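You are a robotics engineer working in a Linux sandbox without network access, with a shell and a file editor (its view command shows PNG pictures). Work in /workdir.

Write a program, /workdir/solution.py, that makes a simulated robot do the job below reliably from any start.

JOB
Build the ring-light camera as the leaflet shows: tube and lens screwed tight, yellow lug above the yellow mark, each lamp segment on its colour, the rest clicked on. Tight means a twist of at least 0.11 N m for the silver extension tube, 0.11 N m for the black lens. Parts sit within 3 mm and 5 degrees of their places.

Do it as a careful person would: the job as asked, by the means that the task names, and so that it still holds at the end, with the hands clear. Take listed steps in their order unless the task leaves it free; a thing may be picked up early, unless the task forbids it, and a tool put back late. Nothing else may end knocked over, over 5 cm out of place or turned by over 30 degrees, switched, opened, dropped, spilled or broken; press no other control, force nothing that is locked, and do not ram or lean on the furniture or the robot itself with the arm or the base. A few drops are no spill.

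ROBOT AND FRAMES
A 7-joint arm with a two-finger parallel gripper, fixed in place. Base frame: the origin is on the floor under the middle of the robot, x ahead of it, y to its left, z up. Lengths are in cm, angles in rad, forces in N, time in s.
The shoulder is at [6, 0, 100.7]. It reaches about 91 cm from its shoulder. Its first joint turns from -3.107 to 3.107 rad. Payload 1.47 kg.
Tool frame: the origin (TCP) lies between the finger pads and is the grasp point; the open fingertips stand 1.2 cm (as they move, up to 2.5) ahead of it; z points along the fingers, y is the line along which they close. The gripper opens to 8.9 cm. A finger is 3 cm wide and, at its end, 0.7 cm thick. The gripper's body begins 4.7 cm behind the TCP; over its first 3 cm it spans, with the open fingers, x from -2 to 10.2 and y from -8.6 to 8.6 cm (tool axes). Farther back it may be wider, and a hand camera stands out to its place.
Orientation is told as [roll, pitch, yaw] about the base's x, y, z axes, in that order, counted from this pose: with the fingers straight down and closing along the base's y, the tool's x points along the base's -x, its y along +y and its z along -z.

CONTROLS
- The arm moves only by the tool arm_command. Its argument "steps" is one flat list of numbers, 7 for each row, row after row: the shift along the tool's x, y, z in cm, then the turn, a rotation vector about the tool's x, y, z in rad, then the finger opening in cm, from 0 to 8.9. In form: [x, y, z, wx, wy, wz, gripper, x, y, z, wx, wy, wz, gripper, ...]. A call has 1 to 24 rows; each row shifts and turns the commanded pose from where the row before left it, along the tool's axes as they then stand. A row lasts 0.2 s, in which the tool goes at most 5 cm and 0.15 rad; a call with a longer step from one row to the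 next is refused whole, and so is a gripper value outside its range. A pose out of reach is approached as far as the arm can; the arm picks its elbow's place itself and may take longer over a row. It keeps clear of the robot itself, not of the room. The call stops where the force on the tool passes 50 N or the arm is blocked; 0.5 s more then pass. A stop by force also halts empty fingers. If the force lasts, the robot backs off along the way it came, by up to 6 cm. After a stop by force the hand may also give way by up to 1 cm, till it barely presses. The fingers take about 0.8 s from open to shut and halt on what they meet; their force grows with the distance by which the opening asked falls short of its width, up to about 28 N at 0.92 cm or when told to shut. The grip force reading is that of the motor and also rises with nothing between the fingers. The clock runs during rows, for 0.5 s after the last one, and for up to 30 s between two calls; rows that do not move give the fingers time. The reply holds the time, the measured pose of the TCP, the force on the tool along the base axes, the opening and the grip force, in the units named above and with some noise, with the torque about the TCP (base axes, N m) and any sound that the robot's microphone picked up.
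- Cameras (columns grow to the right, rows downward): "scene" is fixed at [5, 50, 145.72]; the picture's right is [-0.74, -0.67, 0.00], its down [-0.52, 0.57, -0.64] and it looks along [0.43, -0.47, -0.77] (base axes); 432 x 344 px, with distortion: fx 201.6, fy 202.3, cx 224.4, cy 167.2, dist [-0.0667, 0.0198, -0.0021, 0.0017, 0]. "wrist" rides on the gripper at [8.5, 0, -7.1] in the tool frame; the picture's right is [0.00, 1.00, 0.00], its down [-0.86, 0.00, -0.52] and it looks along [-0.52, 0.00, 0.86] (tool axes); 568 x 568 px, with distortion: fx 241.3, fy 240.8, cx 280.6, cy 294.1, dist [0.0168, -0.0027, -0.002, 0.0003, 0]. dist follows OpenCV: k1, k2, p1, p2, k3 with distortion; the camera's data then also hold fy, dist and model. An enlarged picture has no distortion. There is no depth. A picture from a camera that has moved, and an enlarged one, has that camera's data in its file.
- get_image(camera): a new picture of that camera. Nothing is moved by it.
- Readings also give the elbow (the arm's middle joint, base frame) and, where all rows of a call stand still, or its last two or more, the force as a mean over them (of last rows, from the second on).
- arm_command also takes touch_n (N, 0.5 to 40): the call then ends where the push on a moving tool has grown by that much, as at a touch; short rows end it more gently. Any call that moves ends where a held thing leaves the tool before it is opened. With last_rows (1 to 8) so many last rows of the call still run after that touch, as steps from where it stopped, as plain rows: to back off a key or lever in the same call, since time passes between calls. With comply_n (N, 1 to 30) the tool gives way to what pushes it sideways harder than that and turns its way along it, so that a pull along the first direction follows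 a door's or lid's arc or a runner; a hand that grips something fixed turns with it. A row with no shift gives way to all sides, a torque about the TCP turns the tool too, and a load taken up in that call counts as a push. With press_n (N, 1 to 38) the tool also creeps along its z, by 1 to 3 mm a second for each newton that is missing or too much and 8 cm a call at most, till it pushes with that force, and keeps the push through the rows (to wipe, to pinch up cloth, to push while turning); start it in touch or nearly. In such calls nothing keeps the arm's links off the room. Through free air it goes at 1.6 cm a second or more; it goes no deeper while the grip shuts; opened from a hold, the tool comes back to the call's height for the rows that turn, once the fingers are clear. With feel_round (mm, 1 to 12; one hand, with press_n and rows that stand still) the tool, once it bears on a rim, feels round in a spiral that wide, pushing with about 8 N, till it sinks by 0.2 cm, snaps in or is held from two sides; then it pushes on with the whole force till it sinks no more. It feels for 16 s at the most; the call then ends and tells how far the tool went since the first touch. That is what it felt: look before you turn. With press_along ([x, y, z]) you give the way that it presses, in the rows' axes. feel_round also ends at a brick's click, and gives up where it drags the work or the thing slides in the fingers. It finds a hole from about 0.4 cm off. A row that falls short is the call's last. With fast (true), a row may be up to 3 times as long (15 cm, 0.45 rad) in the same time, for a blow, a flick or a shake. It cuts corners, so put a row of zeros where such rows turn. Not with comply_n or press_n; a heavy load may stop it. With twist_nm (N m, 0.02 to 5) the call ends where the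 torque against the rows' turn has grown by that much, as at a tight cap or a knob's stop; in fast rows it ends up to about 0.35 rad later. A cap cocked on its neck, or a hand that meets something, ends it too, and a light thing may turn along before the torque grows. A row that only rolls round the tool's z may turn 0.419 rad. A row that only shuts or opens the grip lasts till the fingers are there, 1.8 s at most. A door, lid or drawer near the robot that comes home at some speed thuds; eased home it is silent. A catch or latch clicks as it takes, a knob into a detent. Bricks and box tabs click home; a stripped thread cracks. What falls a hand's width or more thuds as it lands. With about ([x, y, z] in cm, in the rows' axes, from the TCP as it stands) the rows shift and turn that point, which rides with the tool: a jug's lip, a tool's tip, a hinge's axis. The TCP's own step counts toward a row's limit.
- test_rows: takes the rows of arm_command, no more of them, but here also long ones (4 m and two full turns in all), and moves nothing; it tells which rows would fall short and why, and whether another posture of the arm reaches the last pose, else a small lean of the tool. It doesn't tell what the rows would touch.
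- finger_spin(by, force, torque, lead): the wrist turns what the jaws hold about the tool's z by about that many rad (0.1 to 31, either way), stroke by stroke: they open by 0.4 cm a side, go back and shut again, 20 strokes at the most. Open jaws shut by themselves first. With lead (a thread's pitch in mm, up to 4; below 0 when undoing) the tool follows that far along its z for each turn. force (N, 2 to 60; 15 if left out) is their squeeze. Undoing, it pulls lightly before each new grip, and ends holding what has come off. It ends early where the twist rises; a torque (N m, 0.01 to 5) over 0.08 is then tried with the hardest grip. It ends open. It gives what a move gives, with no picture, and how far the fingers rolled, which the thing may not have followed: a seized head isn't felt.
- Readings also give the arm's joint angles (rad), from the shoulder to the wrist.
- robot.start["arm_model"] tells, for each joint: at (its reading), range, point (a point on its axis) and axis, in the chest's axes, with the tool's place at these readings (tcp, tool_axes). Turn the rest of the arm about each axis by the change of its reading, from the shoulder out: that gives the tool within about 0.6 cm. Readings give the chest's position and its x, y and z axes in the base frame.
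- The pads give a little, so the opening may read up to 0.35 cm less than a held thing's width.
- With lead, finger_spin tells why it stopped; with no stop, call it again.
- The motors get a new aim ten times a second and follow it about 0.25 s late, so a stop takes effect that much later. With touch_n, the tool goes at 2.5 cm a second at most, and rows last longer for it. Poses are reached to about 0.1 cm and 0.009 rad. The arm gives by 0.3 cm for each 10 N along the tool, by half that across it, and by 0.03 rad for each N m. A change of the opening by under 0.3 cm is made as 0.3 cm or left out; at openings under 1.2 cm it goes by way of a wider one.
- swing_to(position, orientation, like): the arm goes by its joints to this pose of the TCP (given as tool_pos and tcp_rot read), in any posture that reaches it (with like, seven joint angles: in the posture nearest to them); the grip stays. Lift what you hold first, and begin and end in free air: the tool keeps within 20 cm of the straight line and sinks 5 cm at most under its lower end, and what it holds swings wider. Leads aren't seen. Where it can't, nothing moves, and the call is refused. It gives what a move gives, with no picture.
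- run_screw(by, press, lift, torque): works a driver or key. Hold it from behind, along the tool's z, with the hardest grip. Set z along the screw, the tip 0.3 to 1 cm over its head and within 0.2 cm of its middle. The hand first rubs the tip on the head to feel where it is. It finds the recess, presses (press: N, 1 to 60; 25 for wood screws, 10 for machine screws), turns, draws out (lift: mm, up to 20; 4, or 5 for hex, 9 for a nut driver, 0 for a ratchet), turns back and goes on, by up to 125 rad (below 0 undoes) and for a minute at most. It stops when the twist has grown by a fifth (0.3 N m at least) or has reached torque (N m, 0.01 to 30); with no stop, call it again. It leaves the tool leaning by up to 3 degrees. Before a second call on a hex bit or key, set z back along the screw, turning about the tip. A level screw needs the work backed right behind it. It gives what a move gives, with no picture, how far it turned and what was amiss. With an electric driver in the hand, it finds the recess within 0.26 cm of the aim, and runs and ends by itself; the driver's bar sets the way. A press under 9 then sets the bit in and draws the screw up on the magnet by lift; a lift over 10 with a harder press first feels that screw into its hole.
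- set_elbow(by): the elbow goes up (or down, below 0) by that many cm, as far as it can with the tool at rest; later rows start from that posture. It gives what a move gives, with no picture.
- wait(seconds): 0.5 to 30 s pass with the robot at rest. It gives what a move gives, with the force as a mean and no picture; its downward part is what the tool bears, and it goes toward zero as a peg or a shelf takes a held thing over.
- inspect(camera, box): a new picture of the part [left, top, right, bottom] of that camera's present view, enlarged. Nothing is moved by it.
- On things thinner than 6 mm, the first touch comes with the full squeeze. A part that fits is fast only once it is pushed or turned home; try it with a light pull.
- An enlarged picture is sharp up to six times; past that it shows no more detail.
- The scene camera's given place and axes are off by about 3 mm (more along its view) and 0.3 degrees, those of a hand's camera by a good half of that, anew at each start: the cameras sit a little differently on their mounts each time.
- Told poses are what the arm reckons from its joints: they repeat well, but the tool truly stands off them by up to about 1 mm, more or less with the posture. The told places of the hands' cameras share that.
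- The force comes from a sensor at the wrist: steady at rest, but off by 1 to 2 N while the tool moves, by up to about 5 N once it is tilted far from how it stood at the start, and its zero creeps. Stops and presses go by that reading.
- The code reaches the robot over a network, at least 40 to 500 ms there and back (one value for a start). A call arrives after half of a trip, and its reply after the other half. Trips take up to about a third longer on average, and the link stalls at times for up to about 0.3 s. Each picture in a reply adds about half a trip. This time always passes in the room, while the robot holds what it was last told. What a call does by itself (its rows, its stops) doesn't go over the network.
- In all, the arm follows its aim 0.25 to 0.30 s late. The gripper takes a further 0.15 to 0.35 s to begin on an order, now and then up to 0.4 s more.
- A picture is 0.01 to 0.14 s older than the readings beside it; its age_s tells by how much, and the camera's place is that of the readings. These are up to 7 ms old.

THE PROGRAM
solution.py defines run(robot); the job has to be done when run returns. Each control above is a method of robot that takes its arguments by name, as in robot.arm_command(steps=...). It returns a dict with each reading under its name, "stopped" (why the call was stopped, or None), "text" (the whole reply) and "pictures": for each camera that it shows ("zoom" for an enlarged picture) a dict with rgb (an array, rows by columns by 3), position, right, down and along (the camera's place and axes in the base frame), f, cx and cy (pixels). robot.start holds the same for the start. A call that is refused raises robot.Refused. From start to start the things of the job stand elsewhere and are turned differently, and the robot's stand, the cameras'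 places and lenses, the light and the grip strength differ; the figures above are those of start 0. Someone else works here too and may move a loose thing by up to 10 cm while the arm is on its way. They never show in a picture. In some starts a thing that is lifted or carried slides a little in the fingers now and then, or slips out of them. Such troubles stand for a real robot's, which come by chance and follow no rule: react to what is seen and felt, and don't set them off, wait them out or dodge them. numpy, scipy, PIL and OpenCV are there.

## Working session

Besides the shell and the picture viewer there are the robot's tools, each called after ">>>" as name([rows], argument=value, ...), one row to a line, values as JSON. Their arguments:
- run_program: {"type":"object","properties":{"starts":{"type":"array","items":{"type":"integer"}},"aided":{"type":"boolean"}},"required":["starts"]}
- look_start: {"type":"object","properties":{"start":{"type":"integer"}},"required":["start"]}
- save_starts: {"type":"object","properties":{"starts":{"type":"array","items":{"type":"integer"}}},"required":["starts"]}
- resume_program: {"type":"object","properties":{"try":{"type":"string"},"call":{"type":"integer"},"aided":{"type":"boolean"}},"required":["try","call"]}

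Start 0 reads:
t: 0.0
tool_pos: [45.65, -15.51, 101.69]
tcp_rot: [0.0, 0.0, 0.0]
force: [0.0, 0.0, 0.0]
wrist_torque: [0.0, 0.0, 0.0]
opening: 8.87
gripper_force: 0.0
joint angles: [-0.833, -0.192, 0.424, 2.084, 0.084, 1.234, 2.698]
elbow: [7.0, 2.08, 130.41]
chest position: [0.01, 0.01, 100.71]
chest axes: [[1.0, 0.0002, 0.0], [-0.0002, 1.0, 0.0], [0.0, 0.0, 1.0]]
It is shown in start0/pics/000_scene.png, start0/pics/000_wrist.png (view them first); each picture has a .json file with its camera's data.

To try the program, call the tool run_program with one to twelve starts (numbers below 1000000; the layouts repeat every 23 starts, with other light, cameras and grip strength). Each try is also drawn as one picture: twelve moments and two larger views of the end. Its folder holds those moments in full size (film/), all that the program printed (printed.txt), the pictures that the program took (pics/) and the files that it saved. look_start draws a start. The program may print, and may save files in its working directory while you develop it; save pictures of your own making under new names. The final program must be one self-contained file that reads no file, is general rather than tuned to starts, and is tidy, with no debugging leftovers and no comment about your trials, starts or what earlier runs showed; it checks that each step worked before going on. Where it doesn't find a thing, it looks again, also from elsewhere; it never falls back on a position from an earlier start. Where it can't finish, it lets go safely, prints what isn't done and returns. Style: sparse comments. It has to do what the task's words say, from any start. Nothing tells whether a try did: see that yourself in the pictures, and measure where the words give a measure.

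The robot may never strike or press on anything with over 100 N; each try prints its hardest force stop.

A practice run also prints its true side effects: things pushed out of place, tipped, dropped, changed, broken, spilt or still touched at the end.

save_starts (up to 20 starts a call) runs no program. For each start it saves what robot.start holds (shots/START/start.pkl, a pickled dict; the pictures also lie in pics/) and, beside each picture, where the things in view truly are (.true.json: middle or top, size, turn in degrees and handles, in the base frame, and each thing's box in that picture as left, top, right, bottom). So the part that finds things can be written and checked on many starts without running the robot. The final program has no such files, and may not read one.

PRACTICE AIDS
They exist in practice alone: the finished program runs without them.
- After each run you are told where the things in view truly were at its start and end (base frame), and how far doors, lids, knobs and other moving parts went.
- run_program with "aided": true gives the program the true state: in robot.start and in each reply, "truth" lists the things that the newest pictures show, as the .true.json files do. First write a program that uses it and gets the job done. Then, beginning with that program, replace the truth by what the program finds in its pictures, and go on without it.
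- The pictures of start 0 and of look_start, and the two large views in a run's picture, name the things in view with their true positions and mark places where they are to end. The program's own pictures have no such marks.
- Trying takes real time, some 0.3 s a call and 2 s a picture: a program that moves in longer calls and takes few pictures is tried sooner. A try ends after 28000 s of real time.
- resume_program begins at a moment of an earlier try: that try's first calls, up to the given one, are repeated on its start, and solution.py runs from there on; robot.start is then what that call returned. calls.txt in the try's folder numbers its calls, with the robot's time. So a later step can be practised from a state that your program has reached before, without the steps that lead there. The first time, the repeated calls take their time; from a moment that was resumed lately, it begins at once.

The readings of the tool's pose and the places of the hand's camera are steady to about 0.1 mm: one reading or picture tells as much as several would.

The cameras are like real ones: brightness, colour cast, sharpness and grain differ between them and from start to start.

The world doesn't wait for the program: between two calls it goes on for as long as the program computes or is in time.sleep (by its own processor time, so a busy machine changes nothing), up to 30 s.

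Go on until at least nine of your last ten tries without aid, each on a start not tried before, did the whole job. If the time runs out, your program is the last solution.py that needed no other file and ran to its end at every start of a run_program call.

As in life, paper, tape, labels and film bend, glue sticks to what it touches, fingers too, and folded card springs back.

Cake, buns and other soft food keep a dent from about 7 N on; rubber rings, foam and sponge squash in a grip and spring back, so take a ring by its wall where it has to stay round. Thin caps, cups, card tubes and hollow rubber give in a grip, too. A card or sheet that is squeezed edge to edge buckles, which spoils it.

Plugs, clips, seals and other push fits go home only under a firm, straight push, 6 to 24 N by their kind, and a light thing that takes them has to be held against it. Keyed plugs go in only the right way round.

```bash
cd /workdir; ls -laR . | head -50; cat start0/pics/*.json; nproc; free -g; python3 -V
```

```text
.:
total 16
drwxr-xr-x  4 agent agent 4096 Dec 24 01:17 .
drwxr-xr-x 22 root  root  4096 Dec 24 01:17 ..
drwxr-xr-x  2 agent agent 4096 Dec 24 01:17 pics
drwxr-xr-x  3 agent agent 4096 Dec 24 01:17 start0

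./pics:
total 8
drwxr-xr-x 2 agent agent 4096 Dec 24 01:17 .
drwxr-xr-x 4 agent agent 4096 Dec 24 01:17 ..

./start0:
total 12
drwxr-xr-x 3 agent agent 4096 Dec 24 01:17 .
drwxr-xr-x 4 agent agent 4096 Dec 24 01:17 ..
drwxr-xr-x 2 agent agent 4096 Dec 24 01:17 pics

./start0/pics:
total 724
drwxr-xr-x 2 agent agent   4096 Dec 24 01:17 .
drwxr-xr-x 3 agent agent   4096 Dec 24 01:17 ..
-rw-r--r-- 1 agent agent    271 Jan  1  1970 000_scene.json
-rw-r--r-- 1 agent agent 259840 Jan  1  1970 000_scene.png
-rw-r--r-- 1 agent agent    270 Jan  1  1970 000_wrist.json
-rw-r--r-- 1 agent agent 461257 Jan  1  1970 000_wrist.png
{"position": [5.0, 50.0, 145.72], "right": [-0.7412, -0.6713, 0.0], "down": [-0.5156, 0.5693, -0.6404], "along": [0.4299, -0.4747, -0.768], "f": 201.6, "cx": 224.4, "cy": 167.2, "fy": 202.3, "dist": [-0.0667, 0.0198, -0.0021, 0.0017, 0], "model": "radial", "age_s": 0.03}{"position": [37.2, -15.5, 108.73], "right": [0.0004, 1.0, 0.0004], "down": [0.8563, -0.0006, 0.5166], "along": [0.5166, 0.0002, -0.8563], "f": 241.3, "cx": 280.6, "cy": 294.1, "fy": 240.8, "dist": [0.0168, -0.0027, -0.002, 0.0003, 0], "model": "radial", "age_s": 0.025}2
               total        used        free      shared  buff/cache   available
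Mem:               3           0           3           0           0           3
Swap:              0           0           0
Python 3.13.15
```

View /workdir/start0/pics/000_scene.png

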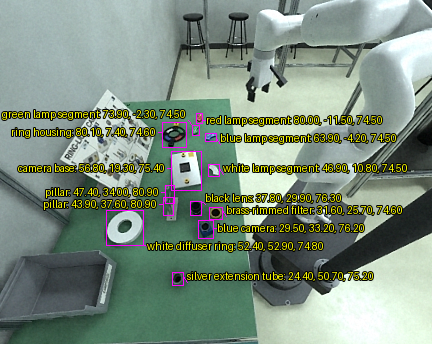

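View /workdir/start0/pics/000_wrist.png

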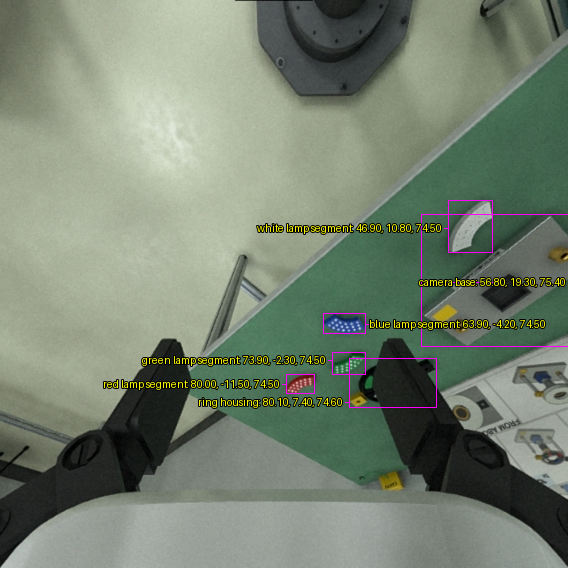

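>>> save_starts(starts=[0,1,2,3,4,5,6,7,8,9,10,11])

```text
shots/0: start.pkl, pics/000_scene.true.json, pics/000_wrist.true.json
shots/1: start.pkl, pics/000_scene.true.json, pics/000_wrist.true.json
shots/2: start.pkl, pics/000_scene.true.json, pics/000_wrist.true.json
shots/3: start.pkl, pics/000_scene.true.json, pics/000_wrist.true.json
shots/4: start.pkl, pics/000_scene.true.json, pics/000_wrist.true.json
shots/5: start.pkl, pics/000_scene.true.json, pics/000_wrist.true.json
shots/6: start.pkl, pics/000_scene.true.json, pics/000_wrist.true.json
shots/7: start.pkl, pics/000_scene.true.json, pics/000_wrist.true.json
shots/8: start.pkl, pics/000_scene.true.json, pics/000_wrist.true.json
shots/9: start.pkl, pics/000_scene.true.json, pics/000_wrist.true.json
shots/10: start.pkl, pics/000_scene.true.json, pics/000_wrist.true.json
shots/11: start.pkl, pics/000_scene.true.json, pics/000_wrist.true.json
```

>>> look_start(start=1)

```text
t: 0.0
tool_pos: [17.28, 37.02, 102.29]
tcp_rot: [0.0, 0.0, 0.0]
force: [0.0, 0.0, 0.0]
wrist_torque: [0.0, 0.0, 0.0]
opening: 8.88
gripper_force: 0.2
joint angles: [1.288, -0.307, -0.012, 2.194, -0.003, 1.255, -1.864]
elbow: [4.99, -3.71, 130.18]
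chest position: [0.0, 0.01, 100.71]
chest axes: [[1.0, 0.0002, 0.0], [-0.0002, 1.0, 0.0], [0.0, 0.0, 1.0]]
pictures: runs/002_start1/pics/000_scene.png, runs/002_start1/pics/000_wrist.png
```

```bash
cd /workdir; cat shots/0/pics/000_scene.true.json; echo; python3 -c "
import pickle
d=pickle.load(open('shots/0/start.pkl','rb'))
for k,v in d.items():
    if k!='pictures': print(k,':',v)
for k,v in d['pictures'].items():
    print(k,{a:(b if a!='rgb' else b.shape) for a,b in v.items()})
"; python3 -c "import cv2,scipy,numpy; print(cv2.__version__,scipy.__version__,numpy.__version__)"; pip list 2>/dev/null
```

```text
{"time_s": 0.0, "things": [{"name": "camera base", "centre": [56.8, 19.3, 75.4], "size": [20.0, 12.0, 2.8], "yaw": -35.0, "tilt": 0, "foot_top_z": [74.0, 76.8], "box": [171, 151, 201, 190]}, {"name": "ring housing", "centre": [80.1, 7.4, 74.6], "size": [18.4, 12.6, 1.2], "yaw": -48.0, "tilt": 0, "foot_top_z": [74.0, 75.2], "box": [162, 122, 186, 147]}, {"name": "white lamp segment", "centre": [46.9, 10.8, 74.5], "size": [3.2, 7.3, 1.0], "yaw": -107.0, "tilt": 0, "foot_top_z": [74.0, 75.0], "box": [208, 164, 219, 176]}, {"name": "blue lamp segment", "centre": [63.9, -4.2, 74.5], "size": [3.2, 7.3, 1.0], "yaw": -7.0, "tilt": 0, "foot_top_z": [74.0, 75.0], "box": [205, 133, 216, 141]}, {"name": "red lamp segment", "centre": [80.0, -11.5, 74.5], "size": [3.2, 7.3, 1.0], "yaw": -140.0, "tilt": 0, "foot_top_z": [74.0, 75.0], "box": [196, 113, 202, 123]}, {"name": "green lamp segment", "centre": [73.9, -2.3, 74.5], "size": [3.2, 7.3, 1.0], "yaw": 41.0, "tilt": 0, "foot_top_z": [74.0, 75.0], "box": [192, 125, 199, 135]}, {"name": "blue camera", "centre": [29.5, 33.2, 76.2], "size": [4.0, 4.0, 4.4], "yaw": 69.0, "tilt": 0, "foot_top_z": [74.0, 78.4], "box": [198, 220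, 213, 238]}, {"name": "silver extension tube", "centre": [24.4, 50.7, 75.2], "size": [3.3, 3.3, 2.4], "yaw": 24.0, "tilt": 0, "foot_top_z": [74.0, 76.4], "box": [172, 272, 183, 285]}, {"name": "black lens", "centre": [37.8, 29.9, 76.3], "size": [3.9, 3.9, 4.6], "yaw": 2.0, "tilt": 0, "foot_top_z": [74.0, 78.6], "box": [190, 201, 201, 215]}, {"name": "brass-rimmed filter", "centre": [31.6, 25.7, 74.6], "size": [4.6, 4.6, 1.2], "yaw": -41.0, "tilt": 0, "foot_top_z": [74.0, 75.2], "box": [209, 207, 222, 219]}, {"name": "pillar", "centre": [43.9, 37.6, 80.9], "size": [1.6, 1.6, 12.4], "yaw": -45.0, "tilt": 0, "foot_top_z": [74.7, 87.1], "box": [163, 197, 173, 215]}, {"name": "pillar", "centre": [47.4, 34.0, 80.9], "size": [1.6, 1.6, 12.4], "yaw": -45.0, "tilt": 0, "foot_top_z": [74.7, 87.1], "box": [165, 185, 174, 203]}, {"name": "white diffuser ring", "centre": [52.4, 52.9, 74.8], "size": [12.6, 12.6, 1.7], "yaw": 88.0, "tilt": 0, "foot_top_z": [74.0, 75.7], "box": [106, 210, 143, 245]}]}
stopped : None
text : t: 0.0
tool_pos: [45.65, -15.51, 101.69]
tcp_rot: [0.0, 0.0, 0.0]
force: [0.0, 0.0, 0.0]
wrist_torque: [0.0, 0.0, 0.0]
opening: 8.87
gripper_force: 0.0
joint angles: [-0.833, -0.192, 0.424, 2.084, 0.084, 1.234, 2.698]
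elbow: [7.0, 2.08, 130.41]
chest position: [0.01, 0.01, 100.71]
chest axes: [[1.0, 0.0002, 0.0], [-0.0002, 1.0, 0.0], [0.0, 0.0, 1.0]]
t : 0.0
tool_pos : [45.65, -15.51, 101.69]
tcp_rot : [0.0, 0.0, 0.0]
force : [0.0, 0.0, 0.0]
wrist_torque : [0.0, 0.0, 0.0]
opening : 8.87
gripper_force : 0.0
joint angles : [-0.833, -0.192, 0.424, 2.084, 0.084, 1.234, 2.698]
elbow : [7.0, 2.08, 130.41]
chest position : [0.01, 0.01, 100.71]
chest axes : [[1.0, 0.0002, 0.0], [-0.0002, 1.0, 0.0], [0.0, 0.0, 1.0]]
arm_model : {'at': [-0.83252, -0.19268, 0.42377, 2.08445, 0.0836, 1.23412, 2.69863], 'range': [[-3.05433, 3.05433], [-2.02458, 2.05949], [-3.05433, 3.05433], [-0.05236, 3.15905], [-3.05433, 3.05433], [-1.65806, 3.10669], [-3.05433, 3.05433]], 'point': [[6.0, 0.0, 0.0], [6.0, 0.0, 0.0], [2.22, 4.15, 28.76], [6.98, 2.13, 29.67], [38.77, -12.25, 25.66], [38.77, -12.25, 25.66], [45.63, -15.51, 15.96]], 'axis': [[0.0, 0.0, 1.0], [0.7396, 0.673, 0.0], [-0.1289, 0.1417, 0.9815], [0.4026, 0.912, -0.0788], [0.8527, -0.4049, -0.3301], [0.429, 0.9033, 0.0], [0.0001, -0.0001, -1.0]], 'slides': [False, False, False, False, False, False, False], 'tcp': [45.63, -15.51, 0.98], 'tool_axes': [[-1.0, 0.0004, -0.0001], [0.0004, 1.0, -0.0001], [0.0001, -0.0001, -1.0]]}
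scene {'position': array([  5.  ,  50.  , 145.72]), 'right': array([-0.7412, -0.6713,  0.    ]), 'down': array([-0.5156,  0.5693, -0.6404]), 'along': array([ 0.4299, -0.4747, -0.768 ]), 'f': 201.6, 'cx': 224.4, 'cy': 167.2, 'fy': 202.3, 'dist': array([-0.0667,  0.0198, -0.0021,  0.0017,  0.    ]), 'model': 'radial', 'age_s': 0.03, 'rgb': (344, 432, 3)}
wrist {'position': array([ 37.2 , -15.5 , 108.73]), 'right': array([4.e-04, 1.e+00, 4.e-04]), 'down': array([ 8.563e-01, -6.000e-04,  5.166e-01]), 'along': array([ 5.166e-01,  2.000e-04, -8.563e-01]), 'f': 241.3, 'cx': 280.6, 'cy': 294.1, 'fy': 240.8, 'dist': array([ 0.0168, -0.0027, -0.002 ,  0.0003,  0.    ]), 'model': 'radial', 'age_s': 0.025, 'rgb': (568, 568, 3)}
4.12.0 1.16.1 2.3.5
```

View /workdir/runs/002_start1/pics/000_scene.png

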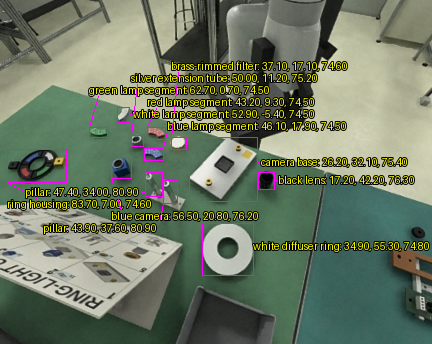

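View /workdir/runs/002_start1/pics/000_wrist.png

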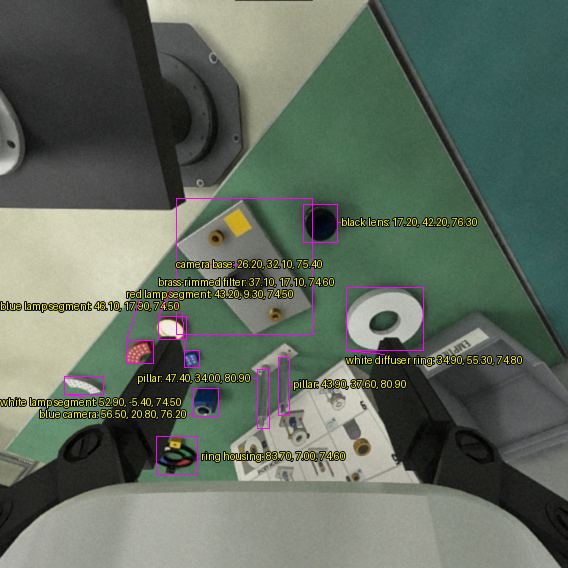

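>>> save_starts(starts=[12,13,14,15,16,17,18,19,20,21,22])

```text
shots/12: start.pkl, pics/000_scene.true.json, pics/000_wrist.true.json
shots/13: start.pkl, pics/000_scene.true.json, pics/000_wrist.true.json
shots/14: start.pkl, pics/000_scene.true.json, pics/000_wrist.true.json
shots/15: start.pkl, pics/000_scene.true.json, pics/000_wrist.true.json
shots/16: start.pkl, pics/000_scene.true.json, pics/000_wrist.true.json
shots/17: start.pkl, pics/000_scene.true.json, pics/000_wrist.true.json
shots/18: start.pkl, pics/000_scene.true.json, pics/000_wrist.true.json
shots/19: start.pkl, pics/000_scene.true.json, pics/000_wrist.true.json
shots/20: start.pkl, pics/000_scene.true.json, pics/000_wrist.true.json
shots/21: start.pkl, pics/000_scene.true.json, pics/000_wrist.true.json
shots/22: start.pkl, pics/000_scene.true.json, pics/000_wrist.true.json
```

```bash
cd /workdir; mkdir -p dev; cat > dev/layouts.py <<'E'
import json,pickle,numpy as np,cv2
ims=[];wi=[]
for s in range(23):
    d=pickle.load(open(f'shots/{s}/start.pkl','rb'))
    th={}
    for c in('scene','wrist'):
        for t in json.load(open(f'shots/{s}/pics/000_{c}.true.json'))['things']:
            th[(t['name'],tuple(t['centre']))]=t
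    sc=d['pictures']['scene']
    print(s,d['tool_pos'],d['tcp_rot'],d['chest position'],'scene',sc['position'],sc['f'],sc['rgb'].shape,'wr',d['pictures']['wrist']['f'],d['pictures']['wrist']['rgb'].shape)
    print('   ','; '.join(f"{t['name'].replace(' lamp segment','S')} {t['centre'][0]},{t['centre'][1]},{t['centre'][2]} y{t['yaw']:.0f}{' t%d'%t['tilt'] if t['tilt'] else ''}" for t in th.values()))
    a=sc['rgb'][:,:,::-1].copy(); cv2.putText(a,str(s),(5,20),0,.7,(0,0,255),2); ims.append(cv2.resize(a,(432,344)))
ims.append(ims[0]*0)
cv2.imwrite('dev/a.png',np.vstack([np.hstack(ims[i:i+4]) for i in range(0,12,4)]))
cv2.imwrite('dev/b.png',np.vstack([np.hstack(ims[i:i+4]) for i in range(12,24,4)]))
E
python3 dev/layouts.py
```

```text
0 [45.65, -15.51, 101.69] [0.0, 0.0, 0.0] [0.01, 0.01, 100.71] scene [  5.    50.   145.72] 201.6 (344, 432, 3) wr 241.3 (568, 568, 3)
    camera base 56.8,19.3,75.4 y-35; ring housing 80.1,7.4,74.6 y-48; whiteS 46.9,10.8,74.5 y-107; blueS 63.9,-4.2,74.5 y-7; redS 80.0,-11.5,74.5 y-140; greenS 73.9,-2.3,74.5 y41; blue camera 29.5,33.2,76.2 y69; silver extension tube 24.4,50.7,75.2 y24; black lens 37.8,29.9,76.3 y2; brass-rimmed filter 31.6,25.7,74.6 y-41; pillar 43.9,37.6,80.9 y-45; pillar 47.4,34.0,80.9 y-45; white diffuser ring 52.4,52.9,74.8 y88
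1 [17.28, 37.02, 102.29] [0.0, 0.0, 0.0] [0.0, 0.01, 100.71] scene [ 40.    65.   129.72] 208.9 (344, 432, 3) wr 241.3 (568, 568, 3)
    camera base 26.2,32.1,75.4 y-148; ring housing 83.7,7.0,74.6 y163; whiteS 52.9,-5.4,74.5 y147; blueS 46.1,17.9,74.5 y-134; redS 43.2,9.3,74.5 y-137; greenS 62.7,0.7,74.5 y56; blue camera 56.5,20.8,76.2 y-88; silver extension tube 50.0,11.2,75.2 y97; black lens 17.2,42.2,76.3 y-41; brass-rimmed filter 37.1,17.1,74.6 y-154; pillar 43.9,37.6,80.9 y-45; pillar 47.4,34.0,80.9 y-45; white diffuser ring 34.9,55.3,74.8 y-49
2 [36.06, 13.84, 108.99] [-0.001, 0.0, -0.002] [-0.01, -0.01, 100.7] scene [  5.    50.   145.72] 188.7 (344, 432, 3) wr 241.3 (568, 568, 3)
    camera base 57.1,35.8,75.4 y38; ring housing 80.8,14.5,74.6 y-43; whiteS 44.7,23.0,74.5 y37; blueS 58.8,12.2,74.5 y71; redS 70.0,30.8,74.5 y175; greenS 69.3,3.0,74.5 y153; blue camera 20.8,52.8,76.2 y78; silver extension tube 39.0,37.7,75.2 y1; black lens 27.0,74.1,76.3 y23; brass-rimmed filter 54.6,53.5,74.6 y111; pillar 43.9,51.7,80.9 y-45; pillar 47.4,48.2,80.9 y-45; white diffuser ring 34.0,59.9,74.8 y-24
3 [45.25, 28.35, 101.43] [0.0, 0.0, 0.0] [-0.0, 0.01, 100.71] scene [ 22.   -65.   129.73] 221.8 (344, 432, 3) wr 241.3 (568, 568, 3)
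    camera base 52.3,4.2,75.4 y-83; ring housing 50.7,-15.4,74.6 y174; whiteS 43.9,-28.2,74.5 y-93; blueS 52.3,-36.7,74.5 y59; redS 65.1,5.6,74.5 y160; greenS 37.6,5.2,74.5 y127; blue camera 47.7,26.7,76.2 y-109; silver extension tube 37.1,15.5,75.2 y-114; black lens 41.2,24.3,76.3 y170; brass-rimmed filter 46.2,45.4,74.6 y-59; pillar 57.6,25.5,80.9 y-90; pillar 57.6,20.5,80.9 y-90; white diffuser ring 59.6,45.2,74.8 y124
4 [0.24, 41.47, 105.71] [0.004, -0.002, 0.002] [-0.01, -0.01, 100.7] scene [ 22.    65.   145.73] 219.4 (344, 432, 3) wr 241.3 (568, 568, 3)
    camera base 56.3,30.0,75.4 y128; ring housing 79.6,12.0,74.6 y76; whiteS 71.2,-4.1,74.5 y-7; blueS 46.0,23.1,74.5 y67; redS 60.9,3.6,74.5 y-113; greenS 48.1,11.6,74.5 y112; blue camera 37.3,32.4,76.2 y24; silver extension tube 26.2,32.2,75.2 y9; black lens 39.2,20.2,76.3 y141; brass-rimmed filter 19.0,67.3,74.6 y157; pillar 40.4,48.2,80.9 y-45; pillar 43.9,44.6,80.9 y-45; white diffuser ring 9.5,57.5,74.8 y-42
5 [44.61, 12.44, 101.42] [0.002, -0.002, 0.002] [0.01, 0.02, 100.68] scene [  5.   -65.   129.72] 198.3 (344, 432, 3) wr 241.3 (568, 568, 3)
    camera base 56.5,19.5,75.4 y-54; ring housing 78.9,8.9,74.6 y-53; whiteS 62.1,-8.3,74.5 y43; blueS 66.9,2.1,74.5 y166; redS 53.9,1.5,74.5 y-88; greenS 74.1,-5.2,74.5 y15; blue camera 45.9,13.2,76.2 y42; silver extension tube 38.7,28.1,75.2 y-115; black lens 37.4,20.9,76.3 y-35; brass-rimmed filter 56.7,37.6,74.6 y-10; pillar 43.9,37.6,80.9 y-45; pillar 47.4,34.0,80.9 y-45; white diffuser ring 35.9,47.8,74.8 y-36
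6 [45.59, 8.02, 98.51] [0.0, 0.0, -0.002] [-0.01, 0.02, 100.71] scene [ 22.    50.   129.72] 187.3 (344, 432, 3) wr 241.3 (568, 568, 3)
    camera base 59.6,27.7,75.4 y-97; ring housing 88.3,14.5,74.6 y-158; whiteS 65.6,-3.8,74.5 y-53; blueS 48.6,14.3,74.5 y-20; redS 82.5,-6.2,74.5 y-93; greenS 66.4,10.1,74.5 y-123; blue camera 33.2,44.6,76.2 y122; silver extension tube 33.7,71.4,75.2 y5; black lens 30.1,30.2,76.3 y-70; brass-rimmed filter 24.2,53.2,74.6 y-141; pillar 43.9,44.6,80.9 y-45; pillar 47.4,41.1,80.9 y-45; white diffuser ring 36.9,57.3,74.8 y134
7 [11.93, 40.16, 103.23] [-0.002, 0.0, 0.0] [-0.01, -0.0, 100.7] scene [  5.    65.   129.67] 191.5 (344, 432, 3) wr 241.3 (568, 568, 3)
    camera base 70.5,33.4,75.4 y-46; ring housing 85.5,14.9,74.6 y-47; whiteS 53.2,26.7,74.5 y84; blueS 71.9,12.1,74.5 y73; redS 76.7,-2.0,74.5 y-57; greenS 63.3,8.5,74.5 y93; blue camera 58.7,19.6,76.2 y-177; silver extension tube 37.3,31.6,75.2 y-93; black lens 29.6,43.2,76.3 y149; brass-rimmed filter 28.5,62.3,74.6 y-35; pillar 54.5,48.2,80.9 y-45; pillar 58.0,44.6,80.9 y-45; white diffuser ring 47.1,39.0,74.8 y-42
8 [39.6, -15.2, 105.67] [0.002, 0.0, 0.002] [0.0, 0.02, 100.71] scene [  5.    50.   129.73] 181.5 (344, 432, 3) wr 241.3 (568, 568, 3)
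    camera base 59.0,21.1,75.4 y-42; ring housing 87.9,4.4,74.6 y113; whiteS 85.0,-12.4,74.5 y-156; blueS 55.4,3.8,74.5 y46; redS 63.9,-4.9,74.5 y137; greenS 71.2,-8.9,74.5 y-77; blue camera 49.2,14.3,76.2 y-108; silver extension tube 41.7,31.9,75.2 y-2; black lens 26.0,38.0,76.3 y128; brass-rimmed filter 37.6,23.7,74.6 y22; pillar 43.9,37.6,80.9 y-45; pillar 47.4,34.0,80.9 y-45; white diffuser ring 35.0,47.2,74.8 y5
9 [45.9, 17.29, 98.98] [0.0, 0.0, 0.0] [-0.02, 0.0, 100.67] scene [ 22.    65.   129.72] 195.1 (344, 432, 3) wr 241.3 (568, 568, 3)
    camera base 56.2,19.9,75.4 y140; ring housing 77.9,10.1,74.6 y-55; whiteS 40.4,30.5,74.5 y145; blueS 65.5,-0.1,74.5 y15; redS 59.3,36.8,74.5 y178; greenS 47.6,9.0,74.5 y-126; blue camera 21.7,45.4,76.2 y113; silver extension tube 31.2,35.8,75.2 y-108; black lens 31.0,26.6,76.3 y133; brass-rimmed filter 34.9,41.2,74.6 y56; pillar 43.9,44.6,80.9 y-45; pillar 47.4,41.1,80.9 y-45; white diffuser ring 57.8,62.2,74.8 y172
10 [44.07, -16.54, 98.23] [0.0, -0.002, -0.002] [0.01, -0.01, 100.7] scene [ 22.    50.   145.73] 201.0 (344, 432, 3) wr 241.3 (568, 568, 3)
    camera base 60.8,20.4,75.4 y-45; ring housing 82.3,3.2,74.6 y-38; whiteS 56.4,4.7,74.5 y49; blueS 69.3,-5.2,74.5 y95; redS 83.9,-14.5,74.5 y-148; greenS 71.7,-19.9,74.5 y21; blue camera 49.2,8.0,76.2 y42; silver extension tube 41.4,41.3,75.2 y110; black lens 52.2,38.9,76.3 y176; brass-rimmed filter 43.8,14.8,74.6 y-119; pillar 47.4,34.0,80.9 y-45; pillar 51.0,30.5,80.9 y-45; white diffuser ring 29.5,51.4,74.8 y-106
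11 [39.51, 35.91, 104.42] [0.0, 0.002, 0.0] [0.01, -0.01, 100.71] scene [  5.    50.   129.73] 205.3 (344, 432, 3) wr 241.3 (568, 568, 3)
    camera base 71.3,26.1,75.4 y72; ring housing 88.5,13.5,74.6 y-44; whiteS 62.6,9.2,74.5 y33; blueS 68.7,-0.5,74.5 y76; redS 85.6,-2.4,74.5 y171; greenS 75.7,6.1,74.5 y106; blue camera 64.9,42.0,76.2 y-162; silver extension tube 45.6,43.9,75.2 y133; black lens 56.0,18.9,76.3 y-61; brass-rimmed filter 22.1,44.5,74.6 y-93; pillar 54.5,41.1,80.9 y-45; pillar 58.0,37.6,80.9 y-45; white diffuser ring 37.7,53.8,74.8 y147
12 [41.49, 20.54, 101.7] [0.0, 0.0, 0.0] [-0.0, -0.01, 100.7] scene [  5.    50.   129.73] 191.8 (344, 432, 3) wr 241.3 (568, 568, 3)
    camera base 67.2,30.1,75.4 y131; ring housing 81.5,7.5,74.6 y-51; whiteS 66.4,16.5,74.5 y44; blueS 49.5,24.6,74.5 y51; redS 77.1,-7.1,74.5 y-160; greenS 66.8,-3.9,74.5 y-79; blue camera 43.5,14.8,76.2 y-67; silver extension tube 43.0,48.7,75.2 y137; black lens 61.3,10.9,76.3 y-80; brass-rimmed filter 25.1,49.8,74.6 y-84; pillar 47.4,41.1,80.9 y-45; pillar 51.0,37.6,80.9 y-45; white diffuser ring 28.8,32.9,74.8 y137
13 [16.82, 38.75, 104.21] [0.0, 0.002, -0.002] [-0.01, 0.0, 100.71] scene [ 40.   -50.   129.73] 200.6 (344, 432, 3) wr 241.3 (568, 568, 3)
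    camera base 63.5,34.4,75.4 y-138; ring housing 85.3,17.3,74.6 y-42; whiteS 42.6,22.9,74.5 y47; blueS 53.5,43.1,74.5 y-107; redS 76.5,-0.5,74.5 y-85; greenS 43.8,37.3,74.5 y87; blue camera 57.3,15.4,76.2 y37; silver extension tube 33.2,49.1,75.2 y-159; black lens 33.1,33.2,76.3 y-143; brass-rimmed filter 36.6,43.4,74.6 y123; pillar 43.9,51.7,80.9 y-45; pillar 47.4,48.2,80.9 y-45; white diffuser ring 29.6,63.8,74.8 y-12
14 [45.9, 5.98, 98.29] [0.0, -0.001, -0.002] [0.03, -0.01, 100.71] scene [ 22.    65.   145.73] 180.5 (344, 432, 3) wr 241.3 (568, 568, 3)
    camera base 51.3,31.9,75.4 y134; ring housing 71.1,17.4,74.6 y-72; whiteS 36.8,16.7,74.5 y63; blueS 54.4,-2.4,74.5 y-78; redS 44.5,5.3,74.5 y57; greenS 67.4,-10.6,74.5 y-48; blue camera 41.7,56.8,76.2 y32; silver extension tube 43.9,23.2,75.2 y-10; black lens 13.1,46.5,76.3 y27; brass-rimmed filter 23.8,34.6,74.6 y105; pillar 36.8,44.6,80.9 y-45; pillar 40.4,41.1,80.9 y-45; white diffuser ring 23.8,52.4,74.8 y142
15 [34.37, 38.09, 100.35] [0.0, 0.0, 0.0] [-0.01, 0.0, 100.7] scene [ 22.   -50.   145.72] 182.7 (344, 432, 3) wr 241.3 (568, 568, 3)
    camera base 40.5,22.9,75.4 y40; ring housing 72.1,15.5,74.6 y-78; whiteS 60.4,26.7,74.5 y170; blueS 27.8,40.5,74.5 y-107; redS 52.4,-0.4,74.5 y-68; greenS 74.3,-6.7,74.5 y124; blue camera 41.0,53.9,76.2 y-20; silver extension tube 55.2,43.5,75.2 y28; black lens 18.2,36.3,76.3 y-134; brass-rimmed filter 18.2,48.1,74.6 y178; pillar 36.8,44.6,80.9 y-45; pillar 40.4,41.1,80.9 y-45; white diffuser ring 27.3,62.1,74.8 y-63; leaflet 70.0,51.5,87.3 y-46
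16 [19.15, 32.41, 106.99] [0.0, 0.0, -0.002] [0.0, -0.0, 100.7] scene [ 40.    65.   129.73] 171.1 (344, 432, 3) wr 241.3 (568, 568, 3)
    camera base 58.4,13.8,75.4 y150; ring housing 82.9,3.3,74.6 y-52; whiteS 45.7,9.9,74.5 y44; blueS 74.4,17.3,74.5 y-98; redS 81.5,-14.8,74.5 y54; greenS 66.1,-12.9,74.5 y-128; blue camera 19.6,30.7,76.2 y159; silver extension tube 27.7,40.7,75.2 y121; black lens 59.8,35.9,76.3 y-136; brass-rimmed filter 14.6,39.2,74.6 y120; pillar 47.4,34.0,80.9 y-45; pillar 51.0,30.5,80.9 y-45; white diffuser ring 34.4,50.6,74.8 y-63
17 [44.48, 8.39, 101.66] [0.002, 0.0, 0.002] [-0.0, 0.0, 100.7] scene [ 40.    65.   145.73] 217.0 (344, 432, 3) wr 241.3 (568, 568, 3)
    camera base 67.4,29.1,75.4 y129; ring housing 85.9,10.8,74.6 y-31; whiteS 84.1,-10.3,74.5 y-138; blueS 63.8,-6.6,74.5 y-175; redS 53.8,19.4,74.5 y-45; greenS 68.6,3.7,74.5 y119; blue camera 52.7,26.7,76.2 y-74; silver extension tube 35.8,19.7,75.2 y-163; black lens 40.7,27.9,76.3 y-13; brass-rimmed filter 45.4,12.0,74.6 y-89; pillar 47.4,41.1,80.9 y-45; pillar 51.0,37.6,80.9 y-45; white diffuser ring 33.0,47.6,74.8 y-168
18 [37.28, -12.09, 106.92] [0.002, 0.0, 0.0] [0.01, 0.01, 100.71] scene [  5.    50.   129.73] 193.4 (344, 432, 3) wr 241.3 (568, 568, 3)
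    camera base 71.1,18.9,75.4 y-34; ring housing 88.2,-3.6,74.6 y-67; whiteS 65.5,-7.1,74.5 y33; blueS 52.9,17.2,74.5 y131; redS 79.1,-15.9,74.5 y-155; greenS 63.5,7.9,74.5 y83; blue camera 63.1,39.5,76.2 y-152; silver extension tube 61.9,49.3,75.2 y143; black lens 42.2,40.5,76.3 y-130; brass-rimmed filter 32.8,48.8,74.6 y106; pillar 51.0,37.6,80.9 y-45; pillar 54.5,34.0,80.9 y-45; white diffuser ring 40.5,26.5,74.8 y-127
19 [35.8, -36.72, 98.52] [0.0, 0.0, 0.0] [0.0, -0.0, 100.7] scene [ 40.    50.   129.72] 211.5 (344, 432, 3) wr 241.3 (568, 568, 3)
    camera base 70.2,-15.0,75.4 y-99; ring housing 71.3,-40.6,74.6 y-87; whiteS 59.2,-34.4,74.5 y172; blueS 50.7,-21.4,74.5 y90; redS 48.0,-34.3,74.5 y-132; greenS 58.8,-44.6,74.5 y87; blue camera 47.8,-3.9,76.2 y-56; silver extension tube 56.9,-1.2,75.2 y-58; black lens 68.7,29.9,76.3 y96; brass-rimmed filter 62.6,20.3,74.6 y76; pillar 67.6,5.5,80.9 y-90; pillar 67.6,0.5,80.9 y-90; white diffuser ring 87.9,10.2,74.8 y-162
20 [13.99, 38.65, 101.32] [0.0, -0.002, 0.001] [-0.01, 0.01, 100.7] scene [ 40.    65.   145.72] 238.6 (344, 432, 3) wr 241.3 (568, 568, 3)
    camera base 58.7,22.5,75.4 y-139; ring housing 91.0,1.3,74.6 y-151; whiteS 73.8,8.8,74.5 y-175; blueS 74.9,18.3,74.5 y48; redS 59.2,-6.5,74.5 y121; greenS 71.4,-10.6,74.5 y-57; blue camera 58.6,5.8,76.2 y-13; silver extension tube 38.9,26.8,75.2 y117; black lens 31.6,29.8,76.3 y76; brass-rimmed filter 47.7,47.2,74.6 y80; pillar 47.4,34.0,80.9 y-45; pillar 51.0,30.5,80.9 y-45; white diffuser ring 27.2,41.3,74.8 y135
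21 [41.96, 13.23, 101.92] [0.0, 0.0, -0.002] [0.0, 0.01, 100.7] scene [  5.    65.   129.72] 234.7 (344, 432, 3) wr 241.3 (568, 568, 3)
    camera base 52.6,0.7,75.4 y-89; ring housing 54.8,-27.1,74.6 y-84; whiteS 30.9,-1.8,74.5 y97; blueS 49.4,-43.3,74.5 y-5; redS 37.5,-16.2,74.5 y53; greenS 41.4,-34.2,74.5 y-145; blue camera 62.2,18.7,76.2 y-77; silver extension tube 39.4,0.2,75.2 y121; black lens 35.9,13.2,76.3 y105; brass-rimmed filter 35.1,44.4,74.6 y172; pillar 52.6,20.5,80.9 y-90; pillar 52.6,15.5,80.9 y-90; white diffuser ring 56.7,35.1,74.8 y-128; leaflet 77.9,-5.6,87.3 y-94
22 [40.61, 34.63, 104.45] [-0.002, 0.002, 0.002] [0.01, 0.01, 100.7] scene [  5.    65.   129.72] 213.5 (344, 432, 3) wr 241.3 (568, 568, 3)
    camera base 63.9,39.6,75.4 y-46; ring housing 89.4,16.7,74.6 y-137; whiteS 57.5,4.2,74.5 y-130; blueS 51.9,34.0,74.5 y22; redS 75.3,1.5,74.5 y135; greenS 68.4,16.4,74.5 y55; blue camera 54.9,53.9,76.2 y-69; silver extension tube 58.8,29.5,75.2 y-19; black lens 41.0,41.8,76.3 y-4; brass-rimmed filter 31.8,38.1,74.6 y131; pillar 43.9,51.7,80.9 y-45; pillar 47.4,48.2,80.9 y-45; white diffuser ring 32.4,61.7,74.8 y-105
```

View /workdir/dev/a.png

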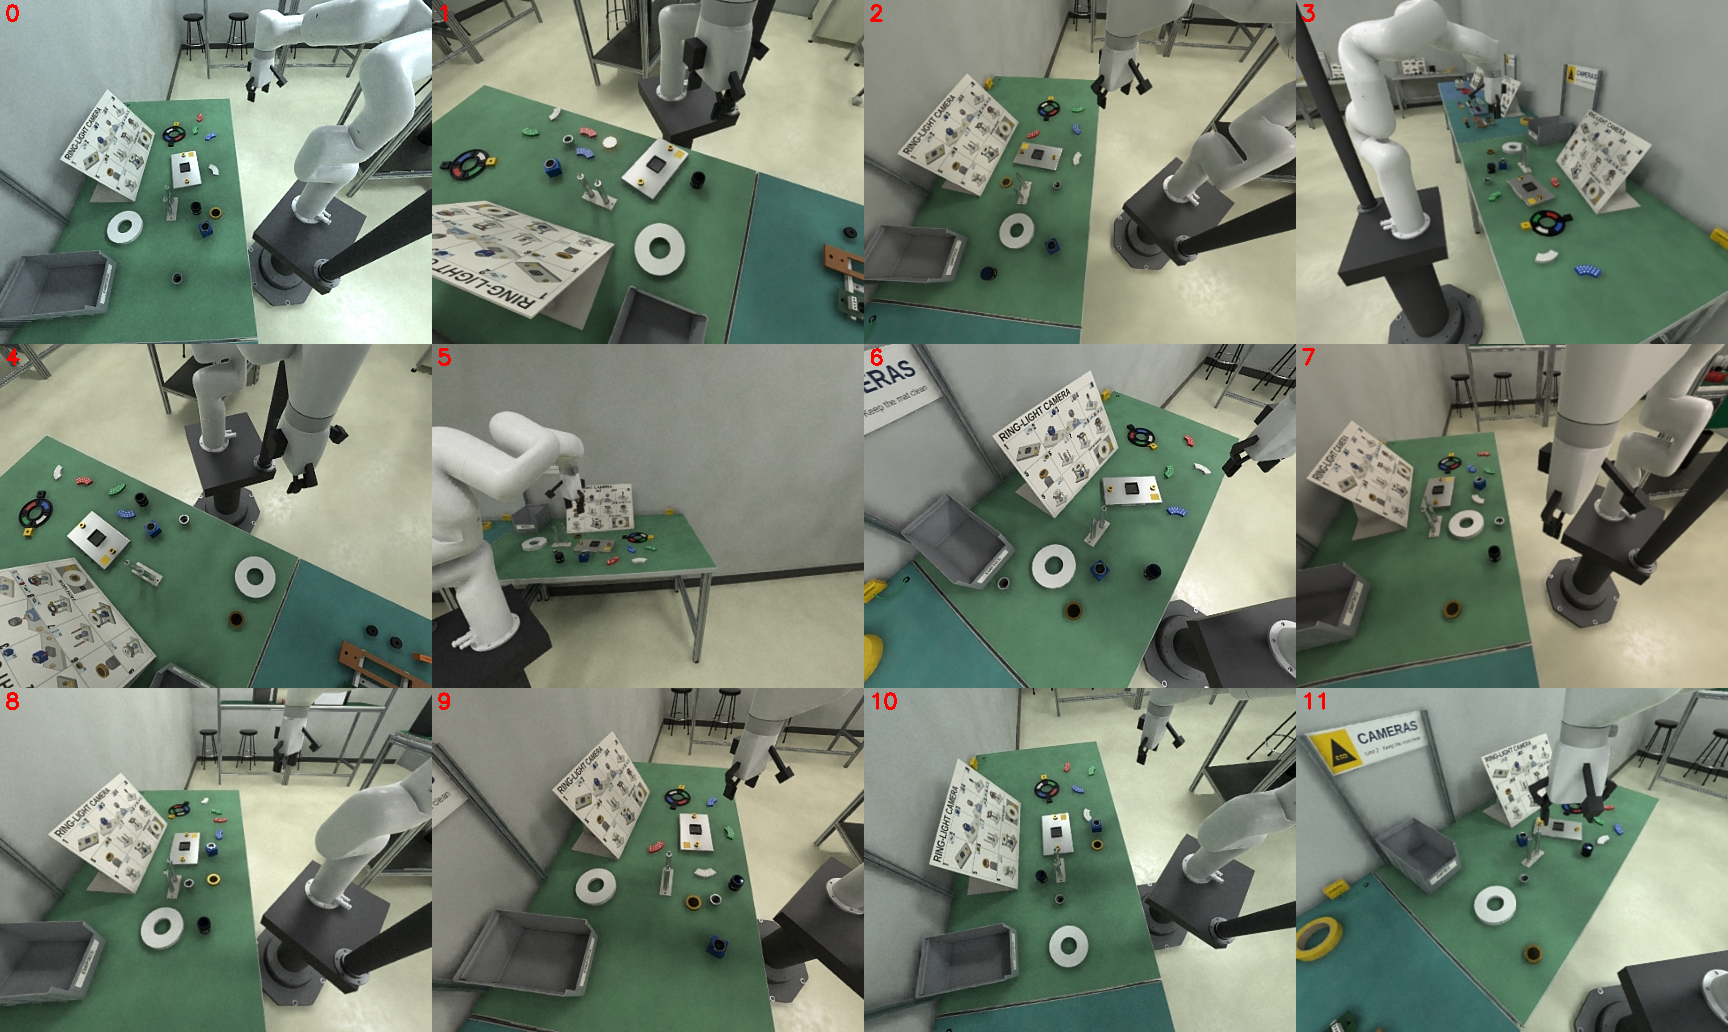

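```bash
cd /workdir; cat > dev/lib0.py <<'E'
import numpy as np, cv2, pickle, json
from scipy.spatial.transform import Rotation as Rot
R0=np.diag([-1.,1.,-1.])
def rot(rpy): return Rot.from_euler('xyz',rpy).as_matrix()@R0
def rpy(R): return Rot.from_matrix(R@R0).as_euler('xyz')
class Arm:
    def __init__(s,robot):
        s.robot=robot; s.r=robot.start; s.grip=8.9
    @property
    def p(s): return np.array(s.r['tool_pos'],float)
    @property
    def R(s): return rot(s.r['tcp_rot'])
    def rows(s,p0,R0_,p1,R1,g,step=4.5,turn=.14):
        w=Rot.from_matrix(R0_.T@R1).as_rotvec()
        n=int(max(1,np.ceil(np.linalg.norm(p1-p0)/step),np.ceil(np.linalg.norm(w)/turn)))
        out=[];R=R0_
        for i in range(n):
            out.append([*(R.T@(p1-p0)/n),*(w/n),g]); R=R@Rot.from_rotvec(w/n).as_matrix()
        return out
    def go(s,p,R=None,g=None,step=4.5,**kw):
        if g is not None: s.grip=g
        R=s.R if R is None else R
        rows=s.rows(s.p,s.R,np.array(p,float),R,s.grip,step)
        for i in range(0,len(rows),24):
            s.r=s.robot.arm_command(steps=[float(v) for r in rows[i:i+24] for v in r],**kw)
        return s.r
def project(pic,P):
    d=np.asarray(P,float)-pic['position']
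    x=d@pic['right']/(d@pic['along']);y=d@pic['down']/(d@pic['along'])
    k1,k2,p1,p2,k3=pic.get('dist',np.zeros(5)) if pic.get('dist') is not None else np.zeros(5)
    r2=x*x+y*y;q=1+k1*r2+k2*r2*r2
    xd=x*q+2*p1*x*y+p2*(r2+2*x*x);yd=y*q+p1*(r2+2*y*y)+2*p2*x*y
    return np.stack([pic['f']*xd+pic['cx'],pic.get('fy',pic['f'])*yd+pic['cy']],-1)
E
cat dev/lib0.py > solution.py; cat >> solution.py <<'E'
def run(robot):
    a=Arm(robot)
    th=robot.start['truth']
    print(th)
    r=a.go([52,-4,100],rot([0,-0.5,0]))
    print(r['text'], r.keys())
    pic=robot.get_image(camera='wrist')['pictures']['wrist']
    u,v=project(pic,[77.9,-5.6,87.3])
    for dx in(-1,1):
        for dy in(-1,1):
            z=robot.inspect(camera='wrist',box=[int(u+dx*75-90),int(v+dy*60-90),int(u+dx*75+90),int(v+dy*60+90)])
    print(z['text'],{k:(v if k!='rgb' else v.shape) for k,v in z['pictures']['zoom'].items()})
    pts=[(52.6,0.7,75.4,13),(54.8,-27.1,74.6,11),(37.5,-16.2,74.5,5),(39.4,.2,75.2,3),(35.9,13.2,76.3,4),(35.1,44.4,74.6,4),(56.7,35.1,74.8,8),(62.2,18.7,76.2,4),(52.6,18,80,9)]
    for x,y,zz,s in pts:
        r=a.go([x-2,y,93 if y>15 and x>45 and y<30 else 90],rot([0,0,0]))
        pic=r['pictures'].get('wrist') or robot.get_image(camera='wrist')['pictures']['wrist']
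        u,v=project(pic,[x,y,zz]); h=int(s*241/np.linalg.norm(pic['position']-[x,y,zz]))
        robot.inspect(camera='wrist',box=[int(u-h),int(v-h),int(u+h),int(v+h)])
E
```

```text
(no output)
```

>>> run_program(starts=[21], aided=true)

```text
start 21: the program ran to its end; ended at 19 s after 33 calls; force stops 0; side effects: none; picture: runs/004_start21/film.png
truly, at the start (base frame, cm): camera base middle [52.6, 0.7, 75.4], turned -89.0 degrees; ring housing middle [54.8, -27.1, 74.6], turned -84.0 degrees; white lamp segment middle [30.9, -1.8, 74.5], turned 97.0 degrees; blue lamp segment middle [49.4, -43.3, 74.5], turned -5.0 degrees; red lamp segment middle [37.5, -16.2, 74.5], turned 53.0 degrees; green lamp segment middle [41.4, -34.2, 74.5], turned -145.0 degrees; blue camera middle [62.2, 18.7, 76.2], turned -77.0 degrees; silver extension tube middle [39.4, 0.2, 75.2], turned 121.0 degrees; black lens middle [35.9, 13.2, 76.3], turned 105.0 degrees; brass-rimmed filter middle [35.1, 44.4, 74.6], turned 172.0 degrees; pillar middle [52.6, 20.5, 80.9], turned -90.0 degrees; pillar middle [52.6, 15.5, 80.9], turned -90.0 degrees; white diffuser ring middle [56.7, 35.1, 74.8], turned -128.0 degrees; leaflet middle [77.9, -5.6, 87.3], turned -94.0 degrees
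truly, at the end (base frame, cm): camera base middle [52.6, 0.7, 75.4], turned -89.0 degrees; ring housing middle [54.8, -27.1, 74.6], turned -84.0 degrees; white lamp segment middle [30.9, -1.8, 74.5], turned 97.0 degrees; blue lamp segment middle [49.4, -43.3, 74.5], turned -5.0 degrees; red lamp segment middle [37.5, -16.2, 74.5], turned 53.0 degrees; green lamp segment middle [41.4, -34.2, 74.5], turned -145.0 degrees; blue camera middle [62.2, 18.7, 76.2], turned -77.0 degrees; silver extension tube middle [39.4, 0.2, 75.2], turned 121.0 degrees; black lens middle [35.9, 13.2, 76.3], turned 105.0 degrees; brass-rimmed filter middle [35.1, 44.4, 74.6], turned 172.0 degrees; pillar middle [52.6, 20.5, 80.9], turned -90.0 degrees; pillar middle [52.6, 15.5, 80.9], turned -90.0 degrees; white diffuser ring middle [56.7, 35.1, 74.8], turned -128.0 degrees; leaflet middle [77.9, -5.6, 87.3], turned -94.0 degrees; parts bin middle [80.6, 45.5, 80.2], turned -87.0 degrees
op_z': [74.0, 75.0]}, {'name': 'blue lamp segment', 'centre': [49.4, -43.3, 74.5], 'size': [3.2, 7.3, 1.0], 'yaw': -5.0, 'tilt': 0, 'foot_top_z': [74.0, 75.0]}, {'name': 'red lamp segment', 'centre': [37.5, -16.2, 74.5], 'size': [3.2, 7.3, 1.0], 'yaw': 53.0, 'tilt': 0, 'foot_top_z': [74.0, 75.0]}, {'name': 'green lamp segment', 'centre': [41.4, -34.2, 74.5], 'size': [3.2, 7.3, 1.0], 'yaw': -145.0, 'tilt': 0, 'foot_top_z': [74.0, 75.0]}, {'name': 'blue camera', 'centre': [62.2, 18.7, 76.2], 'size': [4.0, 4.0, 4.4], 'yaw': -77.0, 'tilt': 0, 'foot_top_z': [74.0, 78.4]}, {'name': 'silver extension tube', 'centre': [39.4, 0.2, 75.2], 'size': [3.3, 3.3, 2.4], 'yaw': 121.0, 'tilt': 0, 'foot_top_z': [74.0, 76.4]}, {'name': 'black lens', 'centre': [35.9, 13.2, 76.3], 'size': [3.9, 3.9, 4.6], 'yaw': 105.0, 'tilt':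 0, 'foot_top_z': [74.0, 78.6]}, {'name': 'brass-rimmed filter', 'centre': [35.1, 44.4, 74.6], 'size': [4.6, 4.6, 1.2], 'yaw': 172.0, 'tilt': 0, 'foot_top_z': [74.0, 75.2]}, {'name': 'pillar', 'centre': [52.6, 20.5, 80.9], 'size': [1.6, 1.6, 12.4], 'yaw': -90.0, 'tilt': 0, 'foot_top_z': [74.7, 87.1]}, {'name': 'pillar', 'centre': [52.6, 15.5, 80.9], 'size': [1.6, 1.6, 12.4], 'yaw': -90.0, 'tilt': 0, 'foot_top_z': [74.7, 87.1]}, {'name': 'white diffuser ring', 'centre': [56.7, 35.1, 74.8], 'size': [12.6, 12.6, 1.7], 'yaw': -128.0, 'tilt': 0, 'foot_top_z': [74.0, 75.7]}, {'name': 'leaflet', 'centre': [77.9, -5.6, 87.3], 'size': [42.0, 19.3, 26.5], 'yaw': -94.0, 'tilt': 0, 'foot_top_z': [74.0, 100.5]}]
t: 1.8
tool_pos: [51.97, -3.93, 99.9]
tcp_rot: [0.002, -0.501, 0.002]
force: [0.0, 0.8, -0.3]
wrist_torque: [-0.1, -0.02, -0.06]
opening: 8.88
gripper_force: 0.1
joint angles: [0.958, -0.648, -0.976, 2.445, -0.822, 0.703, -2.649]
elbow: [0.68, -14.99, 125.78]
joints allow a turn about the tool's z of: [6.283, -0.524]
chest position: [0.0, 0.01, 100.7]
chest axes: [[1.0, -0.0001, 0.0], [0.0001, 1.0, 0.0], [0.0, 0.0, 1.0]] dict_keys(['stopped', 'text', 't', 'tool_pos', 'tcp_rot', 'force', 'wrist_torque', 'opening', 'gripper_force', 'joint angles', 'elbow', "joints allow a turn about the tool's z of", 'chest position', 'chest axes', 'truth', 'pictures'])
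3.16 times; it has an f, cx and cy of its own {'position': array([ 41.16,  -3.98, 102.02]), 'right': array([-6.e-04,  1.e+00,  0.e+00]), 'down': array([5.005e-01, 3.000e-04, 8.657e-01]), 'along': array([ 8.657e-01,  6.000e-04, -5.005e-01]), 'f': 763.3, 'cx': 81.8, 'cy': -15.7, 'age_s': 0.034, 'rgb': (568, 568, 3)}
```

```bash
cd /workdir; ls runs/004_start21 runs/004_start21/*; cat runs/004_start21/calls.txt | cut -c1-200
```

```text
runs/004_start21/calls.txt
runs/004_start21/film.png
runs/004_start21/printed.txt
runs/004_start21/solution.py

runs/004_start21:
calls.txt
film
film.png
pics
printed.txt
solution.py

runs/004_start21/film:
00_0s.png
01_0s.png
02_6s.png
03_6s.png
04_6s.png
05_11s.png
06_11s.png
07_18s.png
08_18s.png
09_18s.png
10_19s.png
11_19s.png

runs/004_start21/pics:
000_scene.json
000_scene.png
000_wrist.json
000_wrist.png
002_wrist.json
002_wrist.png
003_zoom.json
003_zoom.png
004_zoom.json
004_zoom.png
005_zoom.json
005_zoom.png
006_zoom.json
006_zoom.png
008_wrist.json
008_wrist.png
009_zoom.json
009_zoom.png
012_wrist.json
012_wrist.png
013_zoom.json
013_zoom.png
015_wrist.json
015_wrist.png
016_zoom.json
016_zoom.png
018_wrist.json
018_wrist.png
019_zoom.json
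019_zoom.png
022_wrist.json
022_wrist.png
023_zoom.json
023_zoom.png
025_wrist.json
025_wrist.png
026_zoom.json
026_zoom.png
028_wrist.json
028_wrist.png
029_zoom.json
029_zoom.png
032_wrist.json
032_wrist.png
033_zoom.json
033_zoom.png
035_wrist.json
035_wrist.png
036_zoom.json
036_zoom.png
1 1.8 s arm_command
2 1.9 s get_image
3 2.0 s inspect
4 2.1 s inspect
5 2.2 s inspect
6 2.4 s inspect
7 3.9 s arm_command
8 3.9 s get_image
9 4.0 s inspect
10 6.1 s arm_command
11 6.2 s get_image
12 6.3 s inspect
13 8.0 s arm_command
14 8.1 s get_image
15 8.2 s inspect
16 9.8 s arm_command
17 9.9 s get_image
18 10.0 s inspect
19 11.2 s arm_command
20 11.3 s get_image
21 11.4 s inspect
22 13.7 s arm_command
23 13.7 s get_image
24 13.9 s inspect
25 15.7 s arm_command
26 15.8 s get_image
27 15.9 s inspect
28 17.5 s arm_command
29 17.6 s get_image
30 17.7 s inspect
31 19.0 s arm_command
32 19.0 s get_image
33 19.2 s inspect
```

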